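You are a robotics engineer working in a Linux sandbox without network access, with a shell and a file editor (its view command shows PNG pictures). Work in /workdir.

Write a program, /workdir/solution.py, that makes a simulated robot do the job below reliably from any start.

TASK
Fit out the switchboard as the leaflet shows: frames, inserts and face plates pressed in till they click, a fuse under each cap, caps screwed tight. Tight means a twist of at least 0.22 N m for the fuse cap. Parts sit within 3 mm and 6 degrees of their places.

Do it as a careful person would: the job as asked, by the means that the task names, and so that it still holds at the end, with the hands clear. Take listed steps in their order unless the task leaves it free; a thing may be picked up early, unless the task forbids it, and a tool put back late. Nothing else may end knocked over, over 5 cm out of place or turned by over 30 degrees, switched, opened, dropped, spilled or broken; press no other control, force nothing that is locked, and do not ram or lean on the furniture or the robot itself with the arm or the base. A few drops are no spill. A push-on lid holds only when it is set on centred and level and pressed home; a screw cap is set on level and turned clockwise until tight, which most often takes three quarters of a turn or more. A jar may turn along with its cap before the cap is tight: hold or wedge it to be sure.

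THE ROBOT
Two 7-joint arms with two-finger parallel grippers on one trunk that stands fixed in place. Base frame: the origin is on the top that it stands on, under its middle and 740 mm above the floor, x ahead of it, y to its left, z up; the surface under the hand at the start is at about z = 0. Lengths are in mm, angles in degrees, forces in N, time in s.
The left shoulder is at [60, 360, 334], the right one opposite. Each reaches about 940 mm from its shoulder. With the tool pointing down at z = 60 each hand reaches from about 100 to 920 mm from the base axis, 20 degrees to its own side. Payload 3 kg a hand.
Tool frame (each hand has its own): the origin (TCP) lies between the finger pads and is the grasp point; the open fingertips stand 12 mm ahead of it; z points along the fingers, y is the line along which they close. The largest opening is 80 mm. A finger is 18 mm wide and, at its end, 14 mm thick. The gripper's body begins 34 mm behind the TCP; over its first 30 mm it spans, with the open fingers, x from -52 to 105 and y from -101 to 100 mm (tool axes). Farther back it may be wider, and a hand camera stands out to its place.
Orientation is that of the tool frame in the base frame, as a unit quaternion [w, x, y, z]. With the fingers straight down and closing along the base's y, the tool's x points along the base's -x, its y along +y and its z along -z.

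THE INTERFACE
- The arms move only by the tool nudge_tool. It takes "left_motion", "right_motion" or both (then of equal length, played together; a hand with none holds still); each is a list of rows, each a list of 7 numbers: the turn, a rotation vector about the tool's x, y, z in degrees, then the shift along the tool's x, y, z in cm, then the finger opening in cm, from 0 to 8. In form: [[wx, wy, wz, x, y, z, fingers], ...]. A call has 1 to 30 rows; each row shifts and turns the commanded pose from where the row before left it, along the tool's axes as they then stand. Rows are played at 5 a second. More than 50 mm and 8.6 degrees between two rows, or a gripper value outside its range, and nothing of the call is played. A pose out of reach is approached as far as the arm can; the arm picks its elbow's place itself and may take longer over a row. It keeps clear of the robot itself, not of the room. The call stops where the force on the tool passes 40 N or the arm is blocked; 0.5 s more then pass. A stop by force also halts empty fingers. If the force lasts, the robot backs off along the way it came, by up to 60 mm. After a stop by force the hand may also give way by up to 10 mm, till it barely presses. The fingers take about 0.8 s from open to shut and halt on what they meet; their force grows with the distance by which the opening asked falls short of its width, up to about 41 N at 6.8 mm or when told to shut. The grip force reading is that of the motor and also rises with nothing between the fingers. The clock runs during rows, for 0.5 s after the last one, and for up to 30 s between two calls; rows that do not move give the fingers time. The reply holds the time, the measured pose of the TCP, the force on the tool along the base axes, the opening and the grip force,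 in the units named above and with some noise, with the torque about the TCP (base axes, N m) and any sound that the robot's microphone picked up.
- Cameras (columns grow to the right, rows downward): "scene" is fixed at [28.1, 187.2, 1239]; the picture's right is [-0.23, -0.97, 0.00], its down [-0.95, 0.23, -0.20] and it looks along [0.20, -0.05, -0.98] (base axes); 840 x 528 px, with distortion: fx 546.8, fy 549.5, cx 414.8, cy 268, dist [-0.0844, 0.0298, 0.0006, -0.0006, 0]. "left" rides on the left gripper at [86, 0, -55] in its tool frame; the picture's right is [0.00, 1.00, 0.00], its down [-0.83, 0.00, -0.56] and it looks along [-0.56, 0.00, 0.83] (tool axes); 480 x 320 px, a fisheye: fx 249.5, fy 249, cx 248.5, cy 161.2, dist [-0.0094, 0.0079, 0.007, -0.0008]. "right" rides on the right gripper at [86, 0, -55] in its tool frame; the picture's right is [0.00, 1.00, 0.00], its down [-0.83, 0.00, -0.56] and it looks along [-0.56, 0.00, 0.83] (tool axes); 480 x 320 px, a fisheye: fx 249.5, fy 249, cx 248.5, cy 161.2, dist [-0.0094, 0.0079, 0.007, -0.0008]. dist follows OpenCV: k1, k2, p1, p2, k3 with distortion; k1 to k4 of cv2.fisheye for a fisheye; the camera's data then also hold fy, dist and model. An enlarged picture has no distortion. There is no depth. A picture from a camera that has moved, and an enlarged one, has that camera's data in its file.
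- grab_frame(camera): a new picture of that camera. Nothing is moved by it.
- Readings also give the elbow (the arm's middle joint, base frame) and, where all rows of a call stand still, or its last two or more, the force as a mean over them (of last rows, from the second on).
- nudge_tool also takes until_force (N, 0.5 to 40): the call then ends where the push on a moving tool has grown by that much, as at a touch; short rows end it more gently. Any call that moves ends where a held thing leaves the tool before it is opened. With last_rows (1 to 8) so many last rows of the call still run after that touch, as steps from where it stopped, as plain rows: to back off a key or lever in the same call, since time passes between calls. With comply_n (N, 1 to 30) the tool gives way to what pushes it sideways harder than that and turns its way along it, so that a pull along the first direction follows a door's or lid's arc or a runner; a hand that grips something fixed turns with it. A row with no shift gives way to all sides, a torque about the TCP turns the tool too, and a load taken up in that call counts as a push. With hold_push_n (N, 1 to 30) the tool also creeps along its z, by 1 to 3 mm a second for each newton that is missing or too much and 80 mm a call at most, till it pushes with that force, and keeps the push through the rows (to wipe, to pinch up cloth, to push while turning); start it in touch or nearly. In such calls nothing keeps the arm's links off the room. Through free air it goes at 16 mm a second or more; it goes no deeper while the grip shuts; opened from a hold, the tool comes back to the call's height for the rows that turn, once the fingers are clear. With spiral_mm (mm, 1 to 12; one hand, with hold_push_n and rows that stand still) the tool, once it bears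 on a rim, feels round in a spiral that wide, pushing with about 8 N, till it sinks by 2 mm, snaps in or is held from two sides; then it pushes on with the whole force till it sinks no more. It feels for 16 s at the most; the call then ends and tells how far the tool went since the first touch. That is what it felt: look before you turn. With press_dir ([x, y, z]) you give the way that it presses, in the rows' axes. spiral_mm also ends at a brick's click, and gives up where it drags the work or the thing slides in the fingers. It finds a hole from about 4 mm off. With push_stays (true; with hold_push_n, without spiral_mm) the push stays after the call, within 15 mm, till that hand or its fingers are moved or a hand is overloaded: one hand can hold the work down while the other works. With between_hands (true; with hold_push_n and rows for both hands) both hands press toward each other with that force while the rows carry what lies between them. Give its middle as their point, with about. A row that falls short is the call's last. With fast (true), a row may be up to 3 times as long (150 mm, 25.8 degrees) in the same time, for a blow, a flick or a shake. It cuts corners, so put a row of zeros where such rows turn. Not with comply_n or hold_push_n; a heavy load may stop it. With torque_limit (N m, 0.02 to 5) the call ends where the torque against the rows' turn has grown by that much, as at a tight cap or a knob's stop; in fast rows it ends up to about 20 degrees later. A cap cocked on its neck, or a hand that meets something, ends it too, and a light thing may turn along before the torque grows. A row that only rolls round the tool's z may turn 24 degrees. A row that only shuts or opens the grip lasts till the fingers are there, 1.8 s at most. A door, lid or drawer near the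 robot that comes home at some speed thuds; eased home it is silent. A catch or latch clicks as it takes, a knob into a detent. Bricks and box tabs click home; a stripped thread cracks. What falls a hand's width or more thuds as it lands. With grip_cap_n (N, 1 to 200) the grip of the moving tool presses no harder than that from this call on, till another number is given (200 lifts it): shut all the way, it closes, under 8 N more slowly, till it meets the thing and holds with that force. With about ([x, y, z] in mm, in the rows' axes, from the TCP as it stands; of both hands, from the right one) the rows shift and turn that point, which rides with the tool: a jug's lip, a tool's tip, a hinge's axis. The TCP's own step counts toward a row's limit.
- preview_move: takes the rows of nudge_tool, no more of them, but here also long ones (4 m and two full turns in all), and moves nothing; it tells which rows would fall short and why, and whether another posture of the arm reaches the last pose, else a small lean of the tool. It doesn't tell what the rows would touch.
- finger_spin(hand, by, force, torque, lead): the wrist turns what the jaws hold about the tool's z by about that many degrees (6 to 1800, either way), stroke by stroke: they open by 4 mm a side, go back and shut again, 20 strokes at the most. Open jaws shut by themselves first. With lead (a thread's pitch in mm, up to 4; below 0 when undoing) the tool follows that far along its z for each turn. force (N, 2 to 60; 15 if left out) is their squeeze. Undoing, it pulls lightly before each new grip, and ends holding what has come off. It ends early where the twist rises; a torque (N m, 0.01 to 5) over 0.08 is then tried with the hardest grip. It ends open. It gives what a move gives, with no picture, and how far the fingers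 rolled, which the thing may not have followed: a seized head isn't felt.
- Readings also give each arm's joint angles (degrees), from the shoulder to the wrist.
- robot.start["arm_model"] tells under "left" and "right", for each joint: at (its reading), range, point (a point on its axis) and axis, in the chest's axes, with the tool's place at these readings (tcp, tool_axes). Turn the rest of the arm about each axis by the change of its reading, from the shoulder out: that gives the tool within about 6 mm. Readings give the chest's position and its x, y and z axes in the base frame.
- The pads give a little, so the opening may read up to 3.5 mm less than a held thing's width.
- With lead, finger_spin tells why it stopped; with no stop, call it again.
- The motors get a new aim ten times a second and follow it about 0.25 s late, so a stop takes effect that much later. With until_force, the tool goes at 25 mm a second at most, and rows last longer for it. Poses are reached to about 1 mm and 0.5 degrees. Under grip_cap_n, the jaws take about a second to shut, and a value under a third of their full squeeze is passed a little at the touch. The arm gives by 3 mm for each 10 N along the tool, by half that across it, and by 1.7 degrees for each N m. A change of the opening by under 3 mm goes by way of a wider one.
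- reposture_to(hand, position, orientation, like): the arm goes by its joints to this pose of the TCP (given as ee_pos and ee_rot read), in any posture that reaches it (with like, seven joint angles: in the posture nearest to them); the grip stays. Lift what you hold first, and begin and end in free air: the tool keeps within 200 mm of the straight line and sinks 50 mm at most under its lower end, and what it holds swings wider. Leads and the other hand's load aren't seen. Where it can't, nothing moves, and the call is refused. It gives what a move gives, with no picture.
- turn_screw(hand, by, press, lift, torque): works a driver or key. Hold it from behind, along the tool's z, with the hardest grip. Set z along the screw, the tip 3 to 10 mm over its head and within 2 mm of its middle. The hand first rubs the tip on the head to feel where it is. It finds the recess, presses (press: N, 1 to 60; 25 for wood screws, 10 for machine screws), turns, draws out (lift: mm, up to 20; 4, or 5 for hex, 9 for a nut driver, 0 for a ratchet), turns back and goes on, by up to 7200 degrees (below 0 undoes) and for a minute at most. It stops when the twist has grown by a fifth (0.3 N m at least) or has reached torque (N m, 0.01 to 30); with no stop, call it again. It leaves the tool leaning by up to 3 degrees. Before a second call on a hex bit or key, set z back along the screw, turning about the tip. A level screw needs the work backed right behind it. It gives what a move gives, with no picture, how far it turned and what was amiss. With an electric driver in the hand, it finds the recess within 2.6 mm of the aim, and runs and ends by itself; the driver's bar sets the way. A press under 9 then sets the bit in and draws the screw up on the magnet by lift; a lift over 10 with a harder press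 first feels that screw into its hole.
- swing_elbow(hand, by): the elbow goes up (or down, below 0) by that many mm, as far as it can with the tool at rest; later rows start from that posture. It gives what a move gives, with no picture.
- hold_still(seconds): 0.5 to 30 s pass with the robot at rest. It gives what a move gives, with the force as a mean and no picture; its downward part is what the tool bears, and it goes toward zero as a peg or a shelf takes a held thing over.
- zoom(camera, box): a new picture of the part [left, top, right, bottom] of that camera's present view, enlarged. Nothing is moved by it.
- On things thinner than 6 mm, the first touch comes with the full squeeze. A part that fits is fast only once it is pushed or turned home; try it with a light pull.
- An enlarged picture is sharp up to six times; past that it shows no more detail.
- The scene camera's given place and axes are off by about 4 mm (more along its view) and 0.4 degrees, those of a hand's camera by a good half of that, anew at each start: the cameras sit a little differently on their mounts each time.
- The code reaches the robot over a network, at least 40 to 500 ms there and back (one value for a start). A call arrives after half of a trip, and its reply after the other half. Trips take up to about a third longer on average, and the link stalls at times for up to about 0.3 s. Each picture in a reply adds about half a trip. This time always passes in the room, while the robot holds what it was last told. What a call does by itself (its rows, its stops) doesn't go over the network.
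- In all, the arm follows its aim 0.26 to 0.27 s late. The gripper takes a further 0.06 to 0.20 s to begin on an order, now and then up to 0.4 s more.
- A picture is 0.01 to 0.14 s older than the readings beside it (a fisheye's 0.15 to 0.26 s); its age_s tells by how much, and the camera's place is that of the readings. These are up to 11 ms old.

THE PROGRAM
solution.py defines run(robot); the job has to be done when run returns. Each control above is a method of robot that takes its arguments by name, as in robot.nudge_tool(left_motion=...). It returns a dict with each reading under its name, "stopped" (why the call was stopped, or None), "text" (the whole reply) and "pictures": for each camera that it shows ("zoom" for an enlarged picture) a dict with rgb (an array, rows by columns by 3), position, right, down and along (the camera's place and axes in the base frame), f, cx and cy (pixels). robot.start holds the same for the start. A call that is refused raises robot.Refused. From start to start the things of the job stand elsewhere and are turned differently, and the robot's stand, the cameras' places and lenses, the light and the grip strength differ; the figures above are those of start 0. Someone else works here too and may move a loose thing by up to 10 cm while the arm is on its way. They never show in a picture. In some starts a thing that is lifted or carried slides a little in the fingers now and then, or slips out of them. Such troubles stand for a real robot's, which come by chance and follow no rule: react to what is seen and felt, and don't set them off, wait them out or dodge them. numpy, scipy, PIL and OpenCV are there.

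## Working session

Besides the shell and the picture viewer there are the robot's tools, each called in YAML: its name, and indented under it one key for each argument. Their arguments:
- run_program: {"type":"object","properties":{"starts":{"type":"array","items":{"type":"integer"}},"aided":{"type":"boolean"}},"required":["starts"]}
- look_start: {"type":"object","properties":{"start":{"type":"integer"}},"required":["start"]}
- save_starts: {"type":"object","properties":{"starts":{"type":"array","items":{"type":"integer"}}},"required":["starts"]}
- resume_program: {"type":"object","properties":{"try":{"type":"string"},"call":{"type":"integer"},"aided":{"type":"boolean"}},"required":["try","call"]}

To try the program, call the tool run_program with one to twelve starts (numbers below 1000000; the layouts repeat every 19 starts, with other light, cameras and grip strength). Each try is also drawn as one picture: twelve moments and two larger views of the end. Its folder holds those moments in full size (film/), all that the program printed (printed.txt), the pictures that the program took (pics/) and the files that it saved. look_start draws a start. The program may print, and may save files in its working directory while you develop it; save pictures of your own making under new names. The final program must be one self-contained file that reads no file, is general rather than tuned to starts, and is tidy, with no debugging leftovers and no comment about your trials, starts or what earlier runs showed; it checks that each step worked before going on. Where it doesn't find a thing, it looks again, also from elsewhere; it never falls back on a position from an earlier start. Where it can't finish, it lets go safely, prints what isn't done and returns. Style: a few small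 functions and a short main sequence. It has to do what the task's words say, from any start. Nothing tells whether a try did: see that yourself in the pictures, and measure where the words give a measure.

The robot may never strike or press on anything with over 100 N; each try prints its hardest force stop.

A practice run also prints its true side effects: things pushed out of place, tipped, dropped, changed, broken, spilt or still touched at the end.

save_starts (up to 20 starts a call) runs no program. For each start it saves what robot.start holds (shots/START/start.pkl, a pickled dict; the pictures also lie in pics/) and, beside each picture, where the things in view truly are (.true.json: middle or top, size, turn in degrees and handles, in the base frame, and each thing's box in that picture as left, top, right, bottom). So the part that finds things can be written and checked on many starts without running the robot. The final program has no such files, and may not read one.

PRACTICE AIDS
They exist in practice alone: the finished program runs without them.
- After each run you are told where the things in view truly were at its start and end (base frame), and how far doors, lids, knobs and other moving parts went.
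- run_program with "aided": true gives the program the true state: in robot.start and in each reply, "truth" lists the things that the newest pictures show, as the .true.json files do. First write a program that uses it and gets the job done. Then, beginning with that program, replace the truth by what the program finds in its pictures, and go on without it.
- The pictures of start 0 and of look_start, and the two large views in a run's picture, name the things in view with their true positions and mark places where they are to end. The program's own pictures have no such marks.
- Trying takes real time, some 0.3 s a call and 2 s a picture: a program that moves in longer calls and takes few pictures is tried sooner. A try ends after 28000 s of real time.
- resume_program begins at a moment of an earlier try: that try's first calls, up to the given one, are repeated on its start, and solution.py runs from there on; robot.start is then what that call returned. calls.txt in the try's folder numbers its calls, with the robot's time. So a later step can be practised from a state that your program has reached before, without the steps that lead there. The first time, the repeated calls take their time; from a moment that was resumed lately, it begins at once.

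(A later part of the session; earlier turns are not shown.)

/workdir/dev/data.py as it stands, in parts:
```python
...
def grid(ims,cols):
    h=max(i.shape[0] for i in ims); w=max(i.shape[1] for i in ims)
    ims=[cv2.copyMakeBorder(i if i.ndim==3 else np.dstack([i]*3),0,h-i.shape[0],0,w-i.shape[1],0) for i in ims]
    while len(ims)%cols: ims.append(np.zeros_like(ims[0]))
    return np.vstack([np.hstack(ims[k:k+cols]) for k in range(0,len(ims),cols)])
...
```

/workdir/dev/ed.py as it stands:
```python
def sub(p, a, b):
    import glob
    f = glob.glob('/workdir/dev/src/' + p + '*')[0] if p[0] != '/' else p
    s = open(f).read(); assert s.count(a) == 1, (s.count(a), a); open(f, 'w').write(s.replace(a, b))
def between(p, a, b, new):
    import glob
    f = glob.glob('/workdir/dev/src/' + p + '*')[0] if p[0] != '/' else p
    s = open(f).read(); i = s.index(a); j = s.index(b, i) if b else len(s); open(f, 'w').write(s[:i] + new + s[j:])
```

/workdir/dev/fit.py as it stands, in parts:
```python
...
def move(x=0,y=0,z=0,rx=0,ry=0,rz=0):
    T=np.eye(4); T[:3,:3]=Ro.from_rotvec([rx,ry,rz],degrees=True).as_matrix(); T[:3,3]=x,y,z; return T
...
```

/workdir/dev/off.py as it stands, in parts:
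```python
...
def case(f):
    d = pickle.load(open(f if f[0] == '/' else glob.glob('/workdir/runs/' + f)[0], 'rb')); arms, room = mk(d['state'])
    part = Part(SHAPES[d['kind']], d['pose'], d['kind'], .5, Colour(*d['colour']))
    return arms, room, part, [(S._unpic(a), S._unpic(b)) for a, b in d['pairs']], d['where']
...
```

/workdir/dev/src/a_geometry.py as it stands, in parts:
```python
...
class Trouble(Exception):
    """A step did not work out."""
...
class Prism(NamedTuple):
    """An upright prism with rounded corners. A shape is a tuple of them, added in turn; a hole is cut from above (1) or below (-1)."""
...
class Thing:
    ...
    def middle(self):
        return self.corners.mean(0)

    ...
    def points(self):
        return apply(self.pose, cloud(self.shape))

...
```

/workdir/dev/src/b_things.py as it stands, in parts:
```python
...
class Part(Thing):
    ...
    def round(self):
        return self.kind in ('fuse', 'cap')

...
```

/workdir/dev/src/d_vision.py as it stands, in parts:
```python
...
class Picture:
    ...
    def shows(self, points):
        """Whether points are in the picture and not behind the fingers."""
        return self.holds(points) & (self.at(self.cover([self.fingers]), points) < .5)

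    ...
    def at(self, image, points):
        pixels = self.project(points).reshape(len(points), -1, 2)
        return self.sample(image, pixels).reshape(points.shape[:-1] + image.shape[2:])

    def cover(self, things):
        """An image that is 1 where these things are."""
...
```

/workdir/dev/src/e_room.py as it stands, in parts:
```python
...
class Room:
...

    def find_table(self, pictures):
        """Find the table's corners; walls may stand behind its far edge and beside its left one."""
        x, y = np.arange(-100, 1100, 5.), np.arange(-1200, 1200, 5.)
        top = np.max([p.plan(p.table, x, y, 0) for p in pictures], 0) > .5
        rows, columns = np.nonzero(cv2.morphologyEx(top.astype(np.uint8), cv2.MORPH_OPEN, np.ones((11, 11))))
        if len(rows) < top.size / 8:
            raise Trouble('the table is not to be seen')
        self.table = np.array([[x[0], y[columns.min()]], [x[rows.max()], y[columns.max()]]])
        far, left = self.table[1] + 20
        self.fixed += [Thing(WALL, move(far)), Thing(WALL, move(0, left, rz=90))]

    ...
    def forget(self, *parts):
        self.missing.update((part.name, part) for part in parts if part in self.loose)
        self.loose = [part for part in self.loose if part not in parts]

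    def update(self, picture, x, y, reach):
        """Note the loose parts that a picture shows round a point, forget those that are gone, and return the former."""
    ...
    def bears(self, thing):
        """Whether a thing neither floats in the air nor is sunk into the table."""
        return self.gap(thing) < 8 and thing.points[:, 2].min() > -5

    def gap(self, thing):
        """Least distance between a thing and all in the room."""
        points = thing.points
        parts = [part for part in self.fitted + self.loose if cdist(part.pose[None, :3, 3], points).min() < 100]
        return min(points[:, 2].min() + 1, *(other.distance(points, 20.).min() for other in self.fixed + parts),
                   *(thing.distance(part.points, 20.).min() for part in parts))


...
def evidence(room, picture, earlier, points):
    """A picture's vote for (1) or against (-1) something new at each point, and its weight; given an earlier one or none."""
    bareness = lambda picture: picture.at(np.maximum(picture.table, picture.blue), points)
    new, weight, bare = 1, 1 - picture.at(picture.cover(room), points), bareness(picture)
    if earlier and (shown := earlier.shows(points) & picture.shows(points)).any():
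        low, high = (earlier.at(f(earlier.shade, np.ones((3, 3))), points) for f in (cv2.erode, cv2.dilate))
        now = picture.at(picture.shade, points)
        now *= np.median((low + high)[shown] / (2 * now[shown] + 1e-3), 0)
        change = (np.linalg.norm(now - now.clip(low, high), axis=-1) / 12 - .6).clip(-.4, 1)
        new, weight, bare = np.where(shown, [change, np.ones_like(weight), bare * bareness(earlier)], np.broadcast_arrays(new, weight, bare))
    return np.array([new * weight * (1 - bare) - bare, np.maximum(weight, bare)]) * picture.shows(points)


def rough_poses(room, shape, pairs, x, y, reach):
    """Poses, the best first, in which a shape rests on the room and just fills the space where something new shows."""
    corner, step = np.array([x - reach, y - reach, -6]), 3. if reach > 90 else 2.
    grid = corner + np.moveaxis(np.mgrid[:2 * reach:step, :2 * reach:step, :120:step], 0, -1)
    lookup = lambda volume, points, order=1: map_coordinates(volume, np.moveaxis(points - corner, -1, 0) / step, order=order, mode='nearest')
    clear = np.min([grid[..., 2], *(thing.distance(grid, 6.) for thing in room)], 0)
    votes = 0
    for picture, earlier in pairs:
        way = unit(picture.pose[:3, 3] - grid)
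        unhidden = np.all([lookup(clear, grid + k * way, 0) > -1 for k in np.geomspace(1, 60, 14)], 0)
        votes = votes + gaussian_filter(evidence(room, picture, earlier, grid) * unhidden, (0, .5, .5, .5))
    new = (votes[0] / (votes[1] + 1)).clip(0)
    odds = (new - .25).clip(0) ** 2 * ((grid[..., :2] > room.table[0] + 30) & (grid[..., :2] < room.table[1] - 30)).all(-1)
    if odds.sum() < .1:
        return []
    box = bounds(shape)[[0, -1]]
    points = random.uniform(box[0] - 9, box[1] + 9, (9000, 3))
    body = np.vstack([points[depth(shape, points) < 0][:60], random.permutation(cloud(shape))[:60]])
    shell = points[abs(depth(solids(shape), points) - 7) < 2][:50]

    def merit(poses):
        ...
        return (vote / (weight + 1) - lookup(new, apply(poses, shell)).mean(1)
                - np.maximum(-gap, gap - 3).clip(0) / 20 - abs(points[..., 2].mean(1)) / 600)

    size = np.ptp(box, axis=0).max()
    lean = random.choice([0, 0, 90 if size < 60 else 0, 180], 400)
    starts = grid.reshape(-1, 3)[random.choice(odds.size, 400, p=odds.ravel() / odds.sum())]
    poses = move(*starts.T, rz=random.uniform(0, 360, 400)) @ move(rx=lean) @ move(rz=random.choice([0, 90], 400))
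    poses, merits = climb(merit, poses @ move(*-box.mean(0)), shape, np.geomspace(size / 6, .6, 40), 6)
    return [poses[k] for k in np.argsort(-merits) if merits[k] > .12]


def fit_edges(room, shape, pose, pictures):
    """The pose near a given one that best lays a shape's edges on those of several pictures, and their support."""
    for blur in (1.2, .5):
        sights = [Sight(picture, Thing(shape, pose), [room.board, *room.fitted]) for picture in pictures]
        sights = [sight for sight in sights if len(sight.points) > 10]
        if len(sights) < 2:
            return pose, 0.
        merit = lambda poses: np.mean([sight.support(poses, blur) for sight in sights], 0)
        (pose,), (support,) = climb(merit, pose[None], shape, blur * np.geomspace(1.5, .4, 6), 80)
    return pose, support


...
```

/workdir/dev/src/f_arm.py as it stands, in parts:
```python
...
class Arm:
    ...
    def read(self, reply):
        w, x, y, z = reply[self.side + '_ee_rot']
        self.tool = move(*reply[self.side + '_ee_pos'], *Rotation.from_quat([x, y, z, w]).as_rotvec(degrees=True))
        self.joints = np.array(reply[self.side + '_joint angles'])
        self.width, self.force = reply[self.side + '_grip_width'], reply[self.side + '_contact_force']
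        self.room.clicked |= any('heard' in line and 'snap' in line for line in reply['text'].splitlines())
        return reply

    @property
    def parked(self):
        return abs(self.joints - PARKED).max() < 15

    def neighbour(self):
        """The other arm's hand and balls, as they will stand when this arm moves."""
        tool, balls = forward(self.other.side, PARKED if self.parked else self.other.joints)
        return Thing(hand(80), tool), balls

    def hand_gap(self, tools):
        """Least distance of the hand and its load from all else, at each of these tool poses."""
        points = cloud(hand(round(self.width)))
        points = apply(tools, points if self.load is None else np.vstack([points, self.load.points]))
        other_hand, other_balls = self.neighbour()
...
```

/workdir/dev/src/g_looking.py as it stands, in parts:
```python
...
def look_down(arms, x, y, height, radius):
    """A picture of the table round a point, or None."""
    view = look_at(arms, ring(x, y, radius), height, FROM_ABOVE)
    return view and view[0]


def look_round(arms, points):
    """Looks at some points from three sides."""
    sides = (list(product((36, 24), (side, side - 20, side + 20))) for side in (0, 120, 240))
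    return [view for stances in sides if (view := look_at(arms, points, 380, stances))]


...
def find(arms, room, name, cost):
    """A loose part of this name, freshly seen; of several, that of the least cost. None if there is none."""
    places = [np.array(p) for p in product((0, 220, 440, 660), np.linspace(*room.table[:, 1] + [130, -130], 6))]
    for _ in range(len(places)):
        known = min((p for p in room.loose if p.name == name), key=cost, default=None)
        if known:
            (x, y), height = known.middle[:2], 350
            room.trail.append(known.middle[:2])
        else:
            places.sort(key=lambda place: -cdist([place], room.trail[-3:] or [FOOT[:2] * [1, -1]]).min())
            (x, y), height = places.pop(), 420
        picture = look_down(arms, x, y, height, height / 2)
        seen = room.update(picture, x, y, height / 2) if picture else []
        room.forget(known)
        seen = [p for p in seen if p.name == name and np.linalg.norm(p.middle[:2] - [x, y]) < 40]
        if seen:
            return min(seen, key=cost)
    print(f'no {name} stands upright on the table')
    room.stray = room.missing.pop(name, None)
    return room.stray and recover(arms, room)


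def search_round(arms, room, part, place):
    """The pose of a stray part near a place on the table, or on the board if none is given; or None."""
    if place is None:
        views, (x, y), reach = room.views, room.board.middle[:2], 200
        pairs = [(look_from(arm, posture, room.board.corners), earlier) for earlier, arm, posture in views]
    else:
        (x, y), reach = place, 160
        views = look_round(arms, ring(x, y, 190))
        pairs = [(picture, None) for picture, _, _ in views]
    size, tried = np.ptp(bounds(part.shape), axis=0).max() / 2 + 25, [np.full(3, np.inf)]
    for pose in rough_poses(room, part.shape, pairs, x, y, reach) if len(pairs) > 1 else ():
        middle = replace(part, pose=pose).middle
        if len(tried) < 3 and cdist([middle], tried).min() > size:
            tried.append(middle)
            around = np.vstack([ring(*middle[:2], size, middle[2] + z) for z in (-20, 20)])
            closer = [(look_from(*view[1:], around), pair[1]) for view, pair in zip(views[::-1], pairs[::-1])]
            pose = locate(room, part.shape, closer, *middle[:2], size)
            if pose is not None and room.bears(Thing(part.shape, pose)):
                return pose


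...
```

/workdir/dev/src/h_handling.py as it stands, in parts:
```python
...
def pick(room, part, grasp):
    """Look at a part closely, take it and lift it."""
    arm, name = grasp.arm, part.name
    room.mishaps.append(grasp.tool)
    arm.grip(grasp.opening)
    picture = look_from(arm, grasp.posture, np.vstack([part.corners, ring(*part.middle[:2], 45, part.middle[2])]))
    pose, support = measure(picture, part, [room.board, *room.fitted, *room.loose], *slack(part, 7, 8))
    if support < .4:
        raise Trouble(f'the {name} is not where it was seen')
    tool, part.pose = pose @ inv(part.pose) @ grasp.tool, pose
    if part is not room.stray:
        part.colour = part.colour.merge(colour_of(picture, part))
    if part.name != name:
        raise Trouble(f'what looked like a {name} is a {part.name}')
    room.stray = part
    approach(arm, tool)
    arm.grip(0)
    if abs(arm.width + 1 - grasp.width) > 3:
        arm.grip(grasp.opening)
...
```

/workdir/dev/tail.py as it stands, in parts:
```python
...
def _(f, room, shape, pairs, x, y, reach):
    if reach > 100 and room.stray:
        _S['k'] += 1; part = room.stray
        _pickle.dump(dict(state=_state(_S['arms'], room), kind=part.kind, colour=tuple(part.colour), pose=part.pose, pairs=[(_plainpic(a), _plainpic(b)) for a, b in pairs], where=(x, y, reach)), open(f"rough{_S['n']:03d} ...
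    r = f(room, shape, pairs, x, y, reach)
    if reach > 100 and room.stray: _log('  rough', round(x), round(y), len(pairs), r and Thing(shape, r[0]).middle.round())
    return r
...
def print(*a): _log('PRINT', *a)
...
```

```bash
cd /workdir; PYTHONPATH=dev python - <<'E'
from ed import *
sub('g', '''def look_round(arms, points):''', '''def look_over(arms, room, x, y, height=350):
    """Look at the table round a point and note what stands there; returns the parts seen."""
    picture = look_down(arms, x, y, height, height / 2)
    return room.update(picture, x, y, height / 2) if picture else []


def look_round(arms, points):''')
sub('g', '''        picture = look_down(arms, x, y, height, height / 2)
        seen = room.update(picture, x, y, height / 2) if picture else []
        room.forget(known)''', '''        seen = look_over(arms, room, x, y, height)
        room.forget(known)''')
sub('h', '''    if support < .4:
        raise Trouble(f'the {name} is not where''', '''    if support < .4:
        part.failures += 1
        look_over((arm, arm.other), room, *part.middle[:2])
        raise Trouble(f'the {name} is not where''')
# rough poses: with merits
sub('e', '''    """Poses, the best first, in which a shape rests on the room and just fills the space where something new shows."""''',
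'''    """Poses in which a shape rests on the room and fills the space where something new shows, as (merit, pose), best first."""''')
sub('e', "    return [poses[k] for k in np.argsort(-merits) if merits[k] > .12]", "    return [(merits[k], poses[k]) for k in np.argsort(-merits) if merits[k] > .12]")
sub('e', "        for pose in rough_poses(", "        for _, pose in rough_poses(")
sub('g', '''    for pose in rough_poses(room, part.shape, pairs, x, y, reach) if len(pairs) > 1 else ():
''', '''    rough = rough_poses(room, part.shape, pairs, x, y, reach) if len(pairs) > 1 else []
    for _, pose in sorted(rough, key=lambda found: np.linalg.norm(found[1][:2, 3] - part.pose[:2, 3]) / 600 - found[0]):
''')
sub('e', "    new, weight, bare = 1, 1 - picture.at(picture.cover(room), points), bareness(picture)",
"    new, weight, bare = 1, picture.at(picture.cover([room.top]) * (1 - picture.cover(room)), points), bareness(picture)")
sub('e', "    odds = (new - .25).clip(0) ** 2 * ((grid[..., :2] > room.table[0] + 30) & (grid[..., :2] < room.table[1] - 30)).all(-1)", "    odds = (new - .25).clip(0) ** 2")
sub('e', '''    def find_table(self, pictures):''', '''    @property
    def top(self):
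        """The table's top without its rim."""
        return Thing((Prism(*np.ptp(self.table, axis=0) - 70, -1, 0),), move(*self.table.mean(0)))

    def find_table(self, pictures):''')
sub('e', '''        """Whether a thing neither floats in the air nor is sunk into the table."""
        return self.gap(thing) < 8 and thing.points[:, 2].min() > -5
''', '''        """Whether a thing neither floats in the air nor is sunk into the table nor is one that is known already."""
        known = any(other.shape == thing.shape and np.linalg.norm(other.middle - thing.middle) < 8 for other in self)
        return self.gap(thing) < 8 and thing.points[:, 2].min() > -5 and not known
''')
sub('e', "[room.board, *room.fitted]) for picture in pictures]", "room.fixed + room.fitted) for picture in pictures]")
sub('/workdir/dev/tail.py', "r and Thing(shape, r[0]).middle.round())", "r and (Thing(shape, r[0][1]).middle.round(), round(float(r[0][0]), 2)))")
E
dev/build; cat > /tmp/t13.py <<'E'
from off import *
import re
fs = sorted(glob.glob('/workdir/runs/047_start97/rough[47]*.pkl'))[::2] + sorted(glob.glob('/workdir/runs/047_start97/rough8*.pkl'))[:2] + sorted(glob.glob('/workdir/runs/047_start1*/rough*.pkl')) + sorted(glob.glob('/workdir/runs/046_*/rough*.pkl'))
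for f in fs[int(sys.argv[1])::2]:
    arms, room, part, pairs, (x, y, r) = case(f)
    rough = rough_poses(room, part.shape, pairs, x, y, r)
    mid = lambda p: Thing(part.shape, p).middle
    o = sorted(rough, key=lambda found: np.linalg.norm(found[1][:2, 3] - part.pose[:2, 3]) / 600 - found[0])
    n = int(re.findall(r'\d+', f)[-1])
    nxt = [l for l in open(os.path.dirname(f) + '/log.txt') if l[0] == '[' and int(l[1:].split()[0]) >= n and ('recovered' in l or ' rough ' in l and int(l[1:].split()[0]) > n)]
    got = np.array(re.findall(r'\[([^\[\]]*)\]', nxt[0])[-1].split(), float) if nxt and 'recovered' in nxt[0] else None
    good = (got is None and not rough) or (got is not None and rough and np.linalg.norm(mid(o[0][1]) - got) < 25)
    print('.' if good else f"\n{f[14:]} {part.kind} lost {part.middle.round()} got {got} best {rough and (round(float(rough[0][0]), 2), mid(rough[0][1]).round())} first {o and (round(float(o[0][0]), 2), mid(o[0][1]).round())}", end='', flush=True)
E
timeout 570 dev/py /tmp/t13.py 0 > /tmp/o0.txt 2>&1 & timeout 570 dev/py /tmp/t13.py 1 > /tmp/o1.txt 2>&1; wait; cat /tmp/o0.txt /tmp/o1.txt | sed 's/array//g'
```

```text
1876 solution.py

047_start97/rough491.pkl plate lost [310. 122. 109.] got [489.06 204.85   4.16] best (0.27, ([488., 207.,  12.])) first (0.23, ([314., 142.,  63.]))...
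047_start107/rough192.pkl frame lost [323.  33.  88.] got [269.11  44.29  36.6 ] best (0.26, ([ 60., 238.,  26.])) first (0.17, ([292.,  42.,  58.])).....................
046_start80/rough482.pkl insert lost [ 414. -152.   98.] got [ 536.63 -109.75   10.59] best (0.29, ([ 570., -110.,   20.])) first (0.26, ([ 511., -133.,   21.]))..................................................
046_start82/rough986.pkl fuse lost [563.  81.   6.] got None best (0.24, ([571.,  84.,  22.])) first (0.23, ([571.,  73.,  21.]))...
```

```bash
cd /workdir; dev/log 047_start107 160 183 | cut -c1-170; for s in 95 99 101 103 105 109 111 113 115 117; do echo == $s; grep -E "PRINT|RECOVER|DRAG|passed its|REFUSED|pop|thud" runs/047_start$s/log.txt | sed -E 's/ +/ /g' | cut -c1-150; done
```

```text
167 found green frame [83. 222.3 0. 0. 0. 80.9] score 0.60 [-0.28 -0.65 -0.19 0.14 nan]
167 grasp right cost 35 w 56 68 STAGE z [0.02 0.13 -0.99] hover 55 [39. 37. 45. 127. -58. 30. 48.] cpu 19.8
171 measure green frame [-0.21 0.77 -0. -0. -0. 0.13] sup 0.77
173 nudge_ r until_=5 [78.2, 190.8, 15.7] F [0.3, 0.0, -0.8] w 68.2 
176 nudge_ r until_=20 [78.9, 190.2, 71.6] F [3.9, -1.7, -2.9] w 55.6 
177 plan down cpu 1.7 [33. 19. -4. 143. -11. 12. 40.]
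179 repost r [242.1, 28.8, 101.1] F [-3.2, 6.3, 5.4] w 71.3 stopped: F passed its limit at 40 
179 PRINT the right arm was stopped: stopped (right hand): the force on the tool passed its limit at 40 N (the readings are from after the stop); the commanded pose is no
179 plan down cpu 2.7 [7. 26. 15. 129. 1. 30. -114.]
180 repost r [300.8, 9.1, 97.6] F [-0.6, 0.4, 0.2] w 1.6 stopped: the held thing left the t
181 PRINT the green frame slipped out of the fingers; trying again
182 RECOVER green frame [322.3 32.6 80.6 1.4 4.7 46.]
== 95
[ 71 143.3] PRINT something is in the way of the right hand; trying again
[ 72 144.5] RECOVER black frame [256.6 419.1 -0. 0. -0. 53.1]
[633 1098.3] PRINT this plate does not fit; trying again
== 99
[529 991.2] nudge_ r until_=6 rel [ 0.3 0.1 12.8] F [0.1, 0.7, 1.1] w 30.2 row 20: F passed its limit at 40 N heard: snap
[595 1121.2] PRINT this plate does not fit; trying again
[645 1213.6] PRINT the plate slipped out of the fingers; trying again
[646 1215.1] RECOVER plate [ 228.8 -153.6 105.6 0. 0.1 44.5]
== 101
[140 292.0] PRINT the grey frame is not where it was seen; trying again
[614 1143.7] PRINT this plate does not fit; trying again
[920 1862.3] nudge_ l until_=6 rel [-0.7 0.2 18. ] F [0.0, -0.2, 0.5] w 7.9 row 16: F passed its limit at 40 N
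== 103
[318 582.6] nudge_ l until_=6 rel [-0.1 -0.4 13.1] F [0.4, 0.2, 0.6] w 30.6 row 19: F passed its limit at 40 N heard: snap
[365 665.4] PRINT the switch is not where it was seen; trying again
[472 838.6] nudge_ l spiral=3 rel [-0.4 -0.6 6.8] F [0.1, -0.4, 0.0] w 44.5 row 5: F passed its limit at 40 N went: [-0.5, -0.4, -8.1]
[478 848.7] nudge_ l until_=6 rel [-0.1 0.2 13. ] F [0.8, -0.1, 0.3] w 30.1 row 20: F passed its limit at 40 N heard: snap
[644 1146.6] PRINT this plate does not fit; trying again
[911 1776.8] nudge_ l until_=6 rel [ 0.8 0.7 17.6] F [-0.4, 0.9, 0.3] w 7.8 row 15: F passed its limit at 40 N
== 105
[124 275.5] PRINT the grey frame slipped out of the fingers; trying again
[125 276.9] RECOVER grey frame [499.5 233.9 55.2 -0.1 0.1 116.9]
[568 1136.8] PRINT this plate does not fit; trying again
[576 1152.7] REFUSED reposture_to it found no way there; nothing moved [array([ 58.7, 23.6, 18. , 133.5, -17. , 24.8, 45.6])] [ 0. -20. 0. 100. 0. 85.
== 109
[ 65 136.4] PRINT the black frame is not where it was seen; trying again
[291 551.5] REFUSED reposture_to it found no way there; nothing moved [array([ 0.5, -20. , -0.3, 100.1, -0.4, 84.9, 0.2])] [ 9.97 15.61 0.2 143.63 -0.
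[535 953.2] PRINT the plate slipped out of the fingers; trying again
[536 954.5] RECOVER plate [309.3 -31.2 104.2 0.3 -0.5 13.4]
[609 1100.6] PRINT this plate does not fit; trying again
[658 1188.4] PRINT the plate slipped out of the fingers; trying again
[659 1189.7] RECOVER plate [ 459.8 -159.4 28.7 -0. -0.1 0.3]
== 111
[ 99 197.0] PRINT the grey frame is not where it was seen; trying again
[400 732.6] nudge_ r until_=6 rel [-0.4 0.4 13.7] F [-0.1, 0.0, 0.5] w 30.2 row 19: F passed its limit at 40 N heard: snap
[454 826.3] PRINT the bell push slipped out of the fingers; trying again
[455 827.6] RECOVER bell push [ 438.7 -210.1 54.9 -0.1 0.5 -67.2]
[613 1126.8] PRINT this plate does not fit; trying again
== 113
[667 1135.3] PRINT this plate does not fit; trying again
[912 1701.1] nudge_ l until_=6 rel [ 0.9 -0. 18.3] F [-0.3, -0.7, -1.2] w 7.1 row 15: F passed its limit at 40 N
== 115
[299 574.0] nudge_ l until_=6 rel [ 0.4 -0.1 12.8] F [0.2, -0.3, 0.2] w 30.0 row 21: F passed its limit at 40 N heard: snap
[649 1218.8] PRINT this plate does not fit; trying again
== 117
[ 81 180.0] RECOVER black frame [ 430. -110. 0. -0. -0. -135.]
[712 1349.9] PRINT this plate does not fit; trying again
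[880 1668.2] PRINT the cap slipped out of the fingers; trying again
[881 1669.5] RECOVER cap [467.2 187. 54.2 -0. -0. -0.2]
[913 1752.4] RECOVER cap [ 447.7 142.3 16.8 -57.1 99. -110.4]
[948 1846.0] RECOVER cap [318.7 -80. 0. 0. 0. -90. ]
```

```bash
cd /workdir; ls; wc -l dev/src/*.py; cat dev/build; ls runs | tail -15
```

```text
dev
pics
resume.pkl
runs
shots
solution.py
start0
  161 dev/src/a_geometry.py
   84 dev/src/b_things.py
   81 dev/src/c_kinematics.py
  212 dev/src/d_vision.py
  234 dev/src/e_room.py
  237 dev/src/f_arm.py
  179 dev/src/g_looking.py
  305 dev/src/h_handling.py
  231 dev/src/i_job.py
 1724 total
#!/bin/bash
cd /workdir; cat dev/src/[a-i]_*.py > solution.py; [ "$1" = final ] || cat dev/tail.py >> solution.py; python -m pyflakes solution.py 2>/dev/null; python -c "import solution" && wc -l solution.py
046_start82
046_start83
046_start84
047_start101
047_start103
047_start105
047_start107
047_start109
047_start111
047_start113
047_start115
047_start117
047_start95
047_start97
047_start99
```

```bash
cd /workdir; cat dev/src/a_*.py dev/src/b_*.py dev/src/c_*.py
```

```text
"""Fits out the switchboard in the leaflet's order: frames, inserts, face plates, fuses, caps.

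Every thing is a union of rounded prisms. The same shapes serve to find it in the hand cameras'
pictures, to measure how it sits in the fingers, and to keep the arms clear of it.
Lengths are in mm, angles in degrees, poses are 4 x 4 matrices in the base frame.
"""
from contextlib import suppress
from dataclasses import dataclass, field, replace
from functools import lru_cache
from itertools import product
from typing import NamedTuple

import cv2
import numpy as np
from scipy.ndimage import gaussian_filter, map_coordinates
from scipy.optimize import least_squares
from scipy.sparse.csgraph import shortest_path
from scipy.spatial.distance import cdist
from scipy.spatial.transform import Rotation

inv = np.linalg.inv
random = np.random.default_rng(0)


class Trouble(Exception):
    """A step did not work out."""


class Misfit(Trouble):
    """A part goes into a seat, but is not the one that holds there."""


# ---------------------------------------------------------------- poses and shapes

def move(x=0., y=0., z=0., rx=0., ry=0., rz=0.):
    """The pose (or array of poses) with this shift and this rotation vector."""
    v = np.stack(np.broadcast_arrays(x, y, z, rx, ry, rz), -1)
    pose = np.tile(np.eye(4), (*v.shape[:-1], 1, 1))
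    pose[..., :3, :3] = Rotation.from_rotvec(v[..., 3:], degrees=True).as_matrix()
    pose[..., :3, 3] = v[..., :3]
    return pose


def unmove(pose):
    return np.r_[pose[:3, 3], Rotation.from_matrix(pose[:3, :3]).as_rotvec(degrees=True)]


def apply(pose, points):
    return points @ pose[..., :3, :3].swapaxes(-1, -2) + pose[..., None, :3, 3]


def unit(v):
    return v / np.linalg.norm(v, axis=-1, keepdims=True)


def dot(a, b):
    return (a * b).sum(-1)


class Prism(NamedTuple):
    """An upright prism with rounded corners. A shape is a tuple of them, added in turn; a hole is cut from above (1) or below (-1)."""
    length: float
    width: float
    bottom: float
    top: float
    radius: float = 0.
    x: float = 0.
    y: float = 0.
    hole: int = 0
    painted: bool = False


def disc(diameter, bottom, top, **place):
    return Prism(diameter, diameter, bottom, top, diameter / 2, **place)


def depth(shape, points):
    """Signed distance from a shape to points in its frame."""
    total = np.full(points.shape[:-1], np.inf)
    for p in shape:
        a = abs(points[..., 0] - p.x) - p.length / 2 + p.radius
        b = abs(points[..., 1] - p.y) - p.width / 2 + p.radius
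        side = np.hypot(a.clip(0), b.clip(0)) + np.maximum(a, b).clip(None, 0) - p.radius
        below, above = p.bottom - points[..., 2], points[..., 2] - p.top
        end = below if p.hole > 0 else above if p.hole else np.maximum(below, above)
        d = np.hypot(side.clip(0), end.clip(0)) + np.maximum(side, end).clip(None, 0)
        total = np.maximum(total, -d) if p.hole else np.minimum(total, d)
    return total


@lru_cache(None)
def outline(p, z, step=4.):
    """Points round a prism at height z, and the normals that point out of the material there."""
    rows = []
    a, b = p.length / 2 - p.radius, p.width / 2 - p.radius
    for s in (1, -1):
        rows += [(t, s * b, 0, s) for t in np.linspace(-a, a, int(2 * a / step) + 2)[1:-1]]
        rows += [(s * a, t, s, 0) for t in np.linspace(-b, b, int(2 * b / step) + 2)[1:-1]]
    n = 4 * int(np.sqrt(p.radius) * 6 / step + 1)
    for t in (np.arange(n) + .5) * 2 * np.pi / n:
        rows.append((np.sign(np.cos(t)) * a, np.sign(np.sin(t)) * b, np.cos(t), np.sin(t)))
    x, y, nx, ny = np.array(rows).T
    normals = np.stack([nx, ny, 0 * nx], 1)
    return np.stack([x + p.x, y + p.y, 0 * x + z], 1) + p.radius * normals, -normals if p.hole else normals


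def ring(x, y, radius, z=0):
    return apply(move(x, y, z), outline(disc(2 * radius, 0, 0), 0, 10)[0])


@lru_cache(None)
def cloud(shape):
    """Points that fill a shape closely enough to test it for collisions."""
    points = []
    for p in solids(shape):
        spread = lambda middle, size, step: middle + np.linspace(-.5, .5, int(size / step) + 2) * size
        grid = np.array(list(product(spread(p.x, p.length, 14), spread(p.y, p.width, 14),
                                     spread((p.top + p.bottom) / 2, p.top - p.bottom, 30))))
        points += [grid[depth([p], grid) < .01], outline(p, p.bottom, 14)[0], outline(p, p.top, 14)[0]]
    points = np.unique(np.vstack(points).round(1), axis=0)
    return points[depth(shape, points) < .2]


def solids(shape):
    return tuple(p for p in shape if not p.hole)


@dataclass(eq=False)
class Thing:
    shape: tuple
    pose: np.ndarray = field(default_factory=move)

    @property
    def corners(self):
        return apply(self.pose, bounds(self.shape))

    @property
    def middle(self):
        return self.corners.mean(0)

    @property
    def points(self):
        return apply(self.pose, cloud(self.shape))

    def distance(self, points, reach=40.):
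        """Distance to points in the base frame, counted no farther than reach."""
        corners = self.corners
        near = ((points > corners.min(0) - reach) & (points < corners.max(0) + reach)).all(-1)
        found = np.full(near.shape, reach)
        if near.any():
            found[near] = depth(self.shape, apply(inv(self.pose), points[near])).clip(None, reach)
        return found


@lru_cache(None)
def bounds(shape):
    low = np.min([(p.x - p.length / 2, p.y - p.width / 2, p.bottom) for p in solids(shape)], 0)
    high = np.max([(p.x + p.length / 2, p.y + p.width / 2, p.top) for p in solids(shape)], 0)
    return np.array(list(product(*zip(low, high))))


# ---------------------------------------------------------------- the things of the job

BOXES = (86, 0, -86)
SLOTS = (24.5, 0, -24.5)
HOLDERS = ((38, -178.1), (-38, -178.1))
BOARD = (Prism(155.6, 352.5, 0, 12, 3, y=-45.7),
         *(p for y in BOXES for p in (
             Prism(116, 72, 12, 52.1, 8, y=y), Prism(110, 65.6, 15, 52.1, 5, y=y, hole=1),
             *(Prism(14, 13, 12, 52.1, 2, x, y) for x in (48.5, -48.5)),
             *(disc(5.7, 40, 52.1, x=x, y=y, hole=1) for x in (48, -48)))),
         *(p for x, y in HOLDERS for p in (
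             Prism(44, 44, 12, 34, 4, x, y), disc(23, 34, 46, x=x, y=y), disc(12.6, 24, 46, x=x, y=y, hole=1))),
         *(Prism(22, 22, 0, 3, y=y) for y in (141.3, -232.7)))
# The leaflet's footprint and height, and a block that holds it when its front is put on the leaflet's sloping face.
LEAFLET = (Prism(200, 425, 0, 280),)
SLOPE = Thing((Prism(177, 440, 0, 344, x=88.5),), move(-102, ry=29))
MAST = (disc(112, 0, 70, x=-6), Prism(205, 58, 55, 104, 8, x=-25), Prism(80, 60, 104, 800, 30, x=-22),
        Prism(220, 220, 800, 1000, 30, x=-100))
ARM_FOOT = (Prism(222, 192, 0, 25, 60, x=-38), Prism(200, 150, 25, 100, 65, x=-30), disc(126, 100, 190))
WALL = (Prism(200, 4000, 0, 2000, x=100),)

SHAPES = {
    'frame': (Prism(108, 56, 8, 11, 6), Prism(78, 56, 0, 8), *(Prism(78, 4, 11, 14, y=y) for y in (26, -26)),
              *(Prism(20.7, 40.7, -1, 11, x=x, hole=1) for x in SLOTS)),
    'insert': (Prism(23.3, 45, 16, 25, 1.5), Prism(19.6, 39.6, 0, 16)),
    'plate': (Prism(120, 74, 0, 9, 7), Prism(73.2, 46, -1, 9, hole=1)),
    'fuse': (disc(12, 0, 35.6), disc(12, 15, 21, painted=True)),
    'cap': (disc(34, 0, 28), disc(30, 0, 30), disc(26.5, 0, 22, hole=-1)),
    'stand': (Prism(84, 36, 0, 20, 2), *(disc(13, 4, 20, x=x, hole=1) for x in (22, -22)))}


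class Rest(NamedTuple):
    """A way in which a part can rest on the table: its pose over the footprint that pictures then show."""
    kind: str
    footprint: tuple
    pose: np.ndarray = move()


RESTS = (Rest('frame', SHAPES['frame'][:1] + SHAPES['frame'][4:]), Rest('plate', SHAPES['plate']),
         Rest('insert', SHAPES['insert'][:1]), Rest('cap', (disc(34, 8, 30),)), Rest('fuse', (disc(12, 14, 28),)),
         Rest('fuse', (Prism(32, 12, 4, 8),), move(-18, 0, 6, ry=90)), Rest('stand', (Prism(84, 36, 14, 20),)))


class Colour(NamedTuple):
    """A part's top beside the table's, then how dark a socket's holes and (if close enough) a switch's groove are."""
    strength: float = 0.
    hue: float = 0.
    light: float = np.inf
    holes: float = 0.
    groove: float = None

    def merge(self, other):
        """Of two looks at a part, the darker one has less glare."""
        darker = min(self, other, key=lambda colour: colour.light)
        return darker._replace(groove=self.groove if other.groove is None else other.groove)


@dataclass(eq=False)
class Part(Thing):
    kind: str = ''
    score: float = 0.
    colour: Colour = Colour()
    failures: int = 0

    @property
    def name(self):
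        strength, hue, light, holes, groove = self.colour
        if self.kind == 'frame':
            return 'green frame' if hue < -.28 else 'grey frame' if light > 0 else 'black frame'
        if self.kind == 'insert':
            grooved = light > -.3 if groove is None else groove > .22
            return ('pilot lamp' if hue > .3 else 'bell push' if strength > -.12 else 'socket' if holes > .2
                    else 'switch' if grooved else 'blank')
        return self.kind

    @property
    def round(self):
        return self.kind in ('fuse', 'cap')

    @property
    def upright(self):
        return self.pose[2, 2] > .9


# ---------------------------------------------------------------- the arms' kinematics

LOW = np.array([-164, -99, -164, 6, -164, -33, -209.])
HIGH = np.array([164, 99, 164, 172.5, 164, 179, 119.])
EASY = np.array([15, 0, 0, 130, 0, 55, -45.])
PARKED = np.array([0, -20, 0, 100, 0, 85, 0.])
LINKS = [(0, 334, 0), (0, 0, -90), (0, 316, 90), (82.5, 0, 90), (-82.5, 384, -90), (0, 0, 90), (88, 0, 90)]
MIRROR = {'right': np.eye(4), 'left': np.diag([1., -1, 1, 1])}
FOOT = np.array([60, -360, 0.])
COLUMNS = np.array(list(product(FOOT[:1], (FOOT[1], -FOOT[1]), (60, 120, 180))))
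TIP = 12.3
DOWN = move(rx=180)
CAMERA = move(86, 0, -55, ry=-34.2) @ move(rz=90)
# Balls that wrap the links: link, centre in its frame, radius. The first seven are shoulder and upper arm.
BALLS = np.array([
    (0, 0, 0, -130, 62), (0, 0, 0, -65, 68), (0, 0, 70, 0, 64), (0, 0, -70, 0, 64),
    (1, 0, -70, 0, 66), (1, 0, -135, 0, 62), (1, 0, -200, 0, 62),
    (2, 0, 0, -70, 62), (3, 0, 0, 55, 60), (3, 0, 0, -55, 60), (3, -75, 55, 0, 62), (3, -82, 115, 0, 62),
    (4, 0, 0, -210, 62), (4, 0, 50, -150, 50), (4, 0, -50, -150, 50), (4, 0, 75, -80, 42), (4, 0, -75, -80, 42),
    (4, 0, 70, 0, 58), (4, 0, -70, 0, 58), (5, 0, 0, 0, 60), (5, 88, 35, 0, 54), (5, 88, -10, 0, 54),
    (6, 0, 0, 70, 52), (6, 0, 60, 75, 32), (6, 0, -60, 75, 32)])


def forward(side, q):
    """The tool's pose and the centres of the links' balls, for one or many sets of joint readings."""
    angles = np.radians(q * [1, 1, 1, -1, 1, -1, 1] + [0, 0, 0, 0, 0, 180, 0])
    pose, frames = move(*FOOT), []
    for (a, d, twist), angle in zip(LINKS, np.degrees(np.moveaxis(angles, -1, 0))):
        pose = pose @ move(a, rx=twist) @ move(z=d, rz=angle)
        frames.append(MIRROR[side] @ pose)
    frames = np.stack(frames, -3)
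    balls = apply(frames[..., BALLS[:, 0], :, :], BALLS[:, None, 1:4])[..., 0, :]
    return frames[..., 6, :, :] @ move(z=207, rz=180) @ MIRROR[side], balls


def postures(side, tool):
    """All joint readings that give this tool pose, with the last joint in steps of 1.5 degrees."""
    tool = MIRROR[side] @ tool @ MIRROR[side]
    q7, bend, flip = (g.ravel() for g in np.meshgrid(np.radians(np.arange(LOW[6], HIGH[6], 1.5)), [1, -1], [1, -1]))
    mix = lambda a, u, b, v: a[:, None] * u + b[:, None] * v
    turn = lambda u, v, axis: np.arctan2(dot(np.cross(u, v), axis), dot(u, v))
    z7, x6 = tool[:3, 2], mix(-np.cos(q7), tool[:3, 0], np.sin(q7), tool[:3, 1])
    wrist = tool[:3, 3] - 207 * z7 - 88 * x6 - FOOT - [0, 0, 334]
    upper, fore = np.hypot(316, 82.5), np.hypot(384, 82.5)
    with np.errstate(invalid='ignore'):
        q4 = (np.arctan2(82.5, 316) + np.arctan2(82.5, 384)
              + np.arccos((dot(wrist, wrist) - upper ** 2 - fore ** 2) / (2 * upper * fore)))
        along, a, b = 384 + 316 * np.cos(q4) + 82.5 * np.sin(q4), dot(wrist, x6), wrist @ z7
        q6 = np.arctan2(a, b) + bend * np.arccos(along / np.hypot(a, b))
    z5 = mix(np.sin(q6), x6, np.cos(q6), z7)
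    x4 = unit(along[:, None] * z5 - wrist)
    z3, x3 = mix(-np.sin(q4), x4, np.cos(q4), z5), mix(np.cos(q4), x4, np.sin(q4), z5)
    q1, q2 = np.arctan2(flip * z3[:, 1], flip * z3[:, 0]), flip * np.arccos(z3[:, 2].clip(-1, 1))
    q3 = turn(np.stack([np.cos(q1) * np.cos(q2), np.sin(q1) * np.cos(q2), -np.sin(q2)], 1), x3, z3)
    q5 = turn(x4, mix(-np.cos(q6), x6, np.sin(q6), z7), z5)
    q = np.degrees(np.stack([q1, q2, q3, q4, q5, (q6 + np.pi / 2) % (2 * np.pi) - np.pi / 2, q7], 1))
    return q[((q > LOW + 2) & (q < HIGH - 2)).all(1)]


def strain(q):
    """How awkward a posture is: far from an easy one, or near the joints' limits."""
    room = np.minimum(q - LOW, HIGH - q)
    return (((q - EASY) * [.4, .3, .8, .3, 1, .3, .25]) ** 2 + 12 * (18 - room).clip(0) ** 2).sum(-1) / 1000


def nearest(side, tool, like):
    """The posture for this tool pose that is nearest to a given one, or None if all are far from it."""
    q = postures(side, tool)
    change = np.linalg.norm(q - like, axis=1)
    return q[change.argmin()] if len(q) and change.min() < 60 else None


@lru_cache(None)
def hand(opening):
    """The gripper's shape in the tool frame; the finger tips come first."""
    tips = [Prism(18, 14, -9, TIP, y=s * (opening / 2 + 7)) for s in (1, -1)]
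    roots = [Prism(21, 26, -34, -9, y=s * (opening / 2 + 13)) for s in (1, -1)]
    return (*tips, *roots, Prism(58, 208, -107, -33, 16), Prism(30, 56, -87, -45, x=-45),
            Prism(54, 46, -95, -40, x=54), Prism(28, 46, -95, -47, x=94))
```

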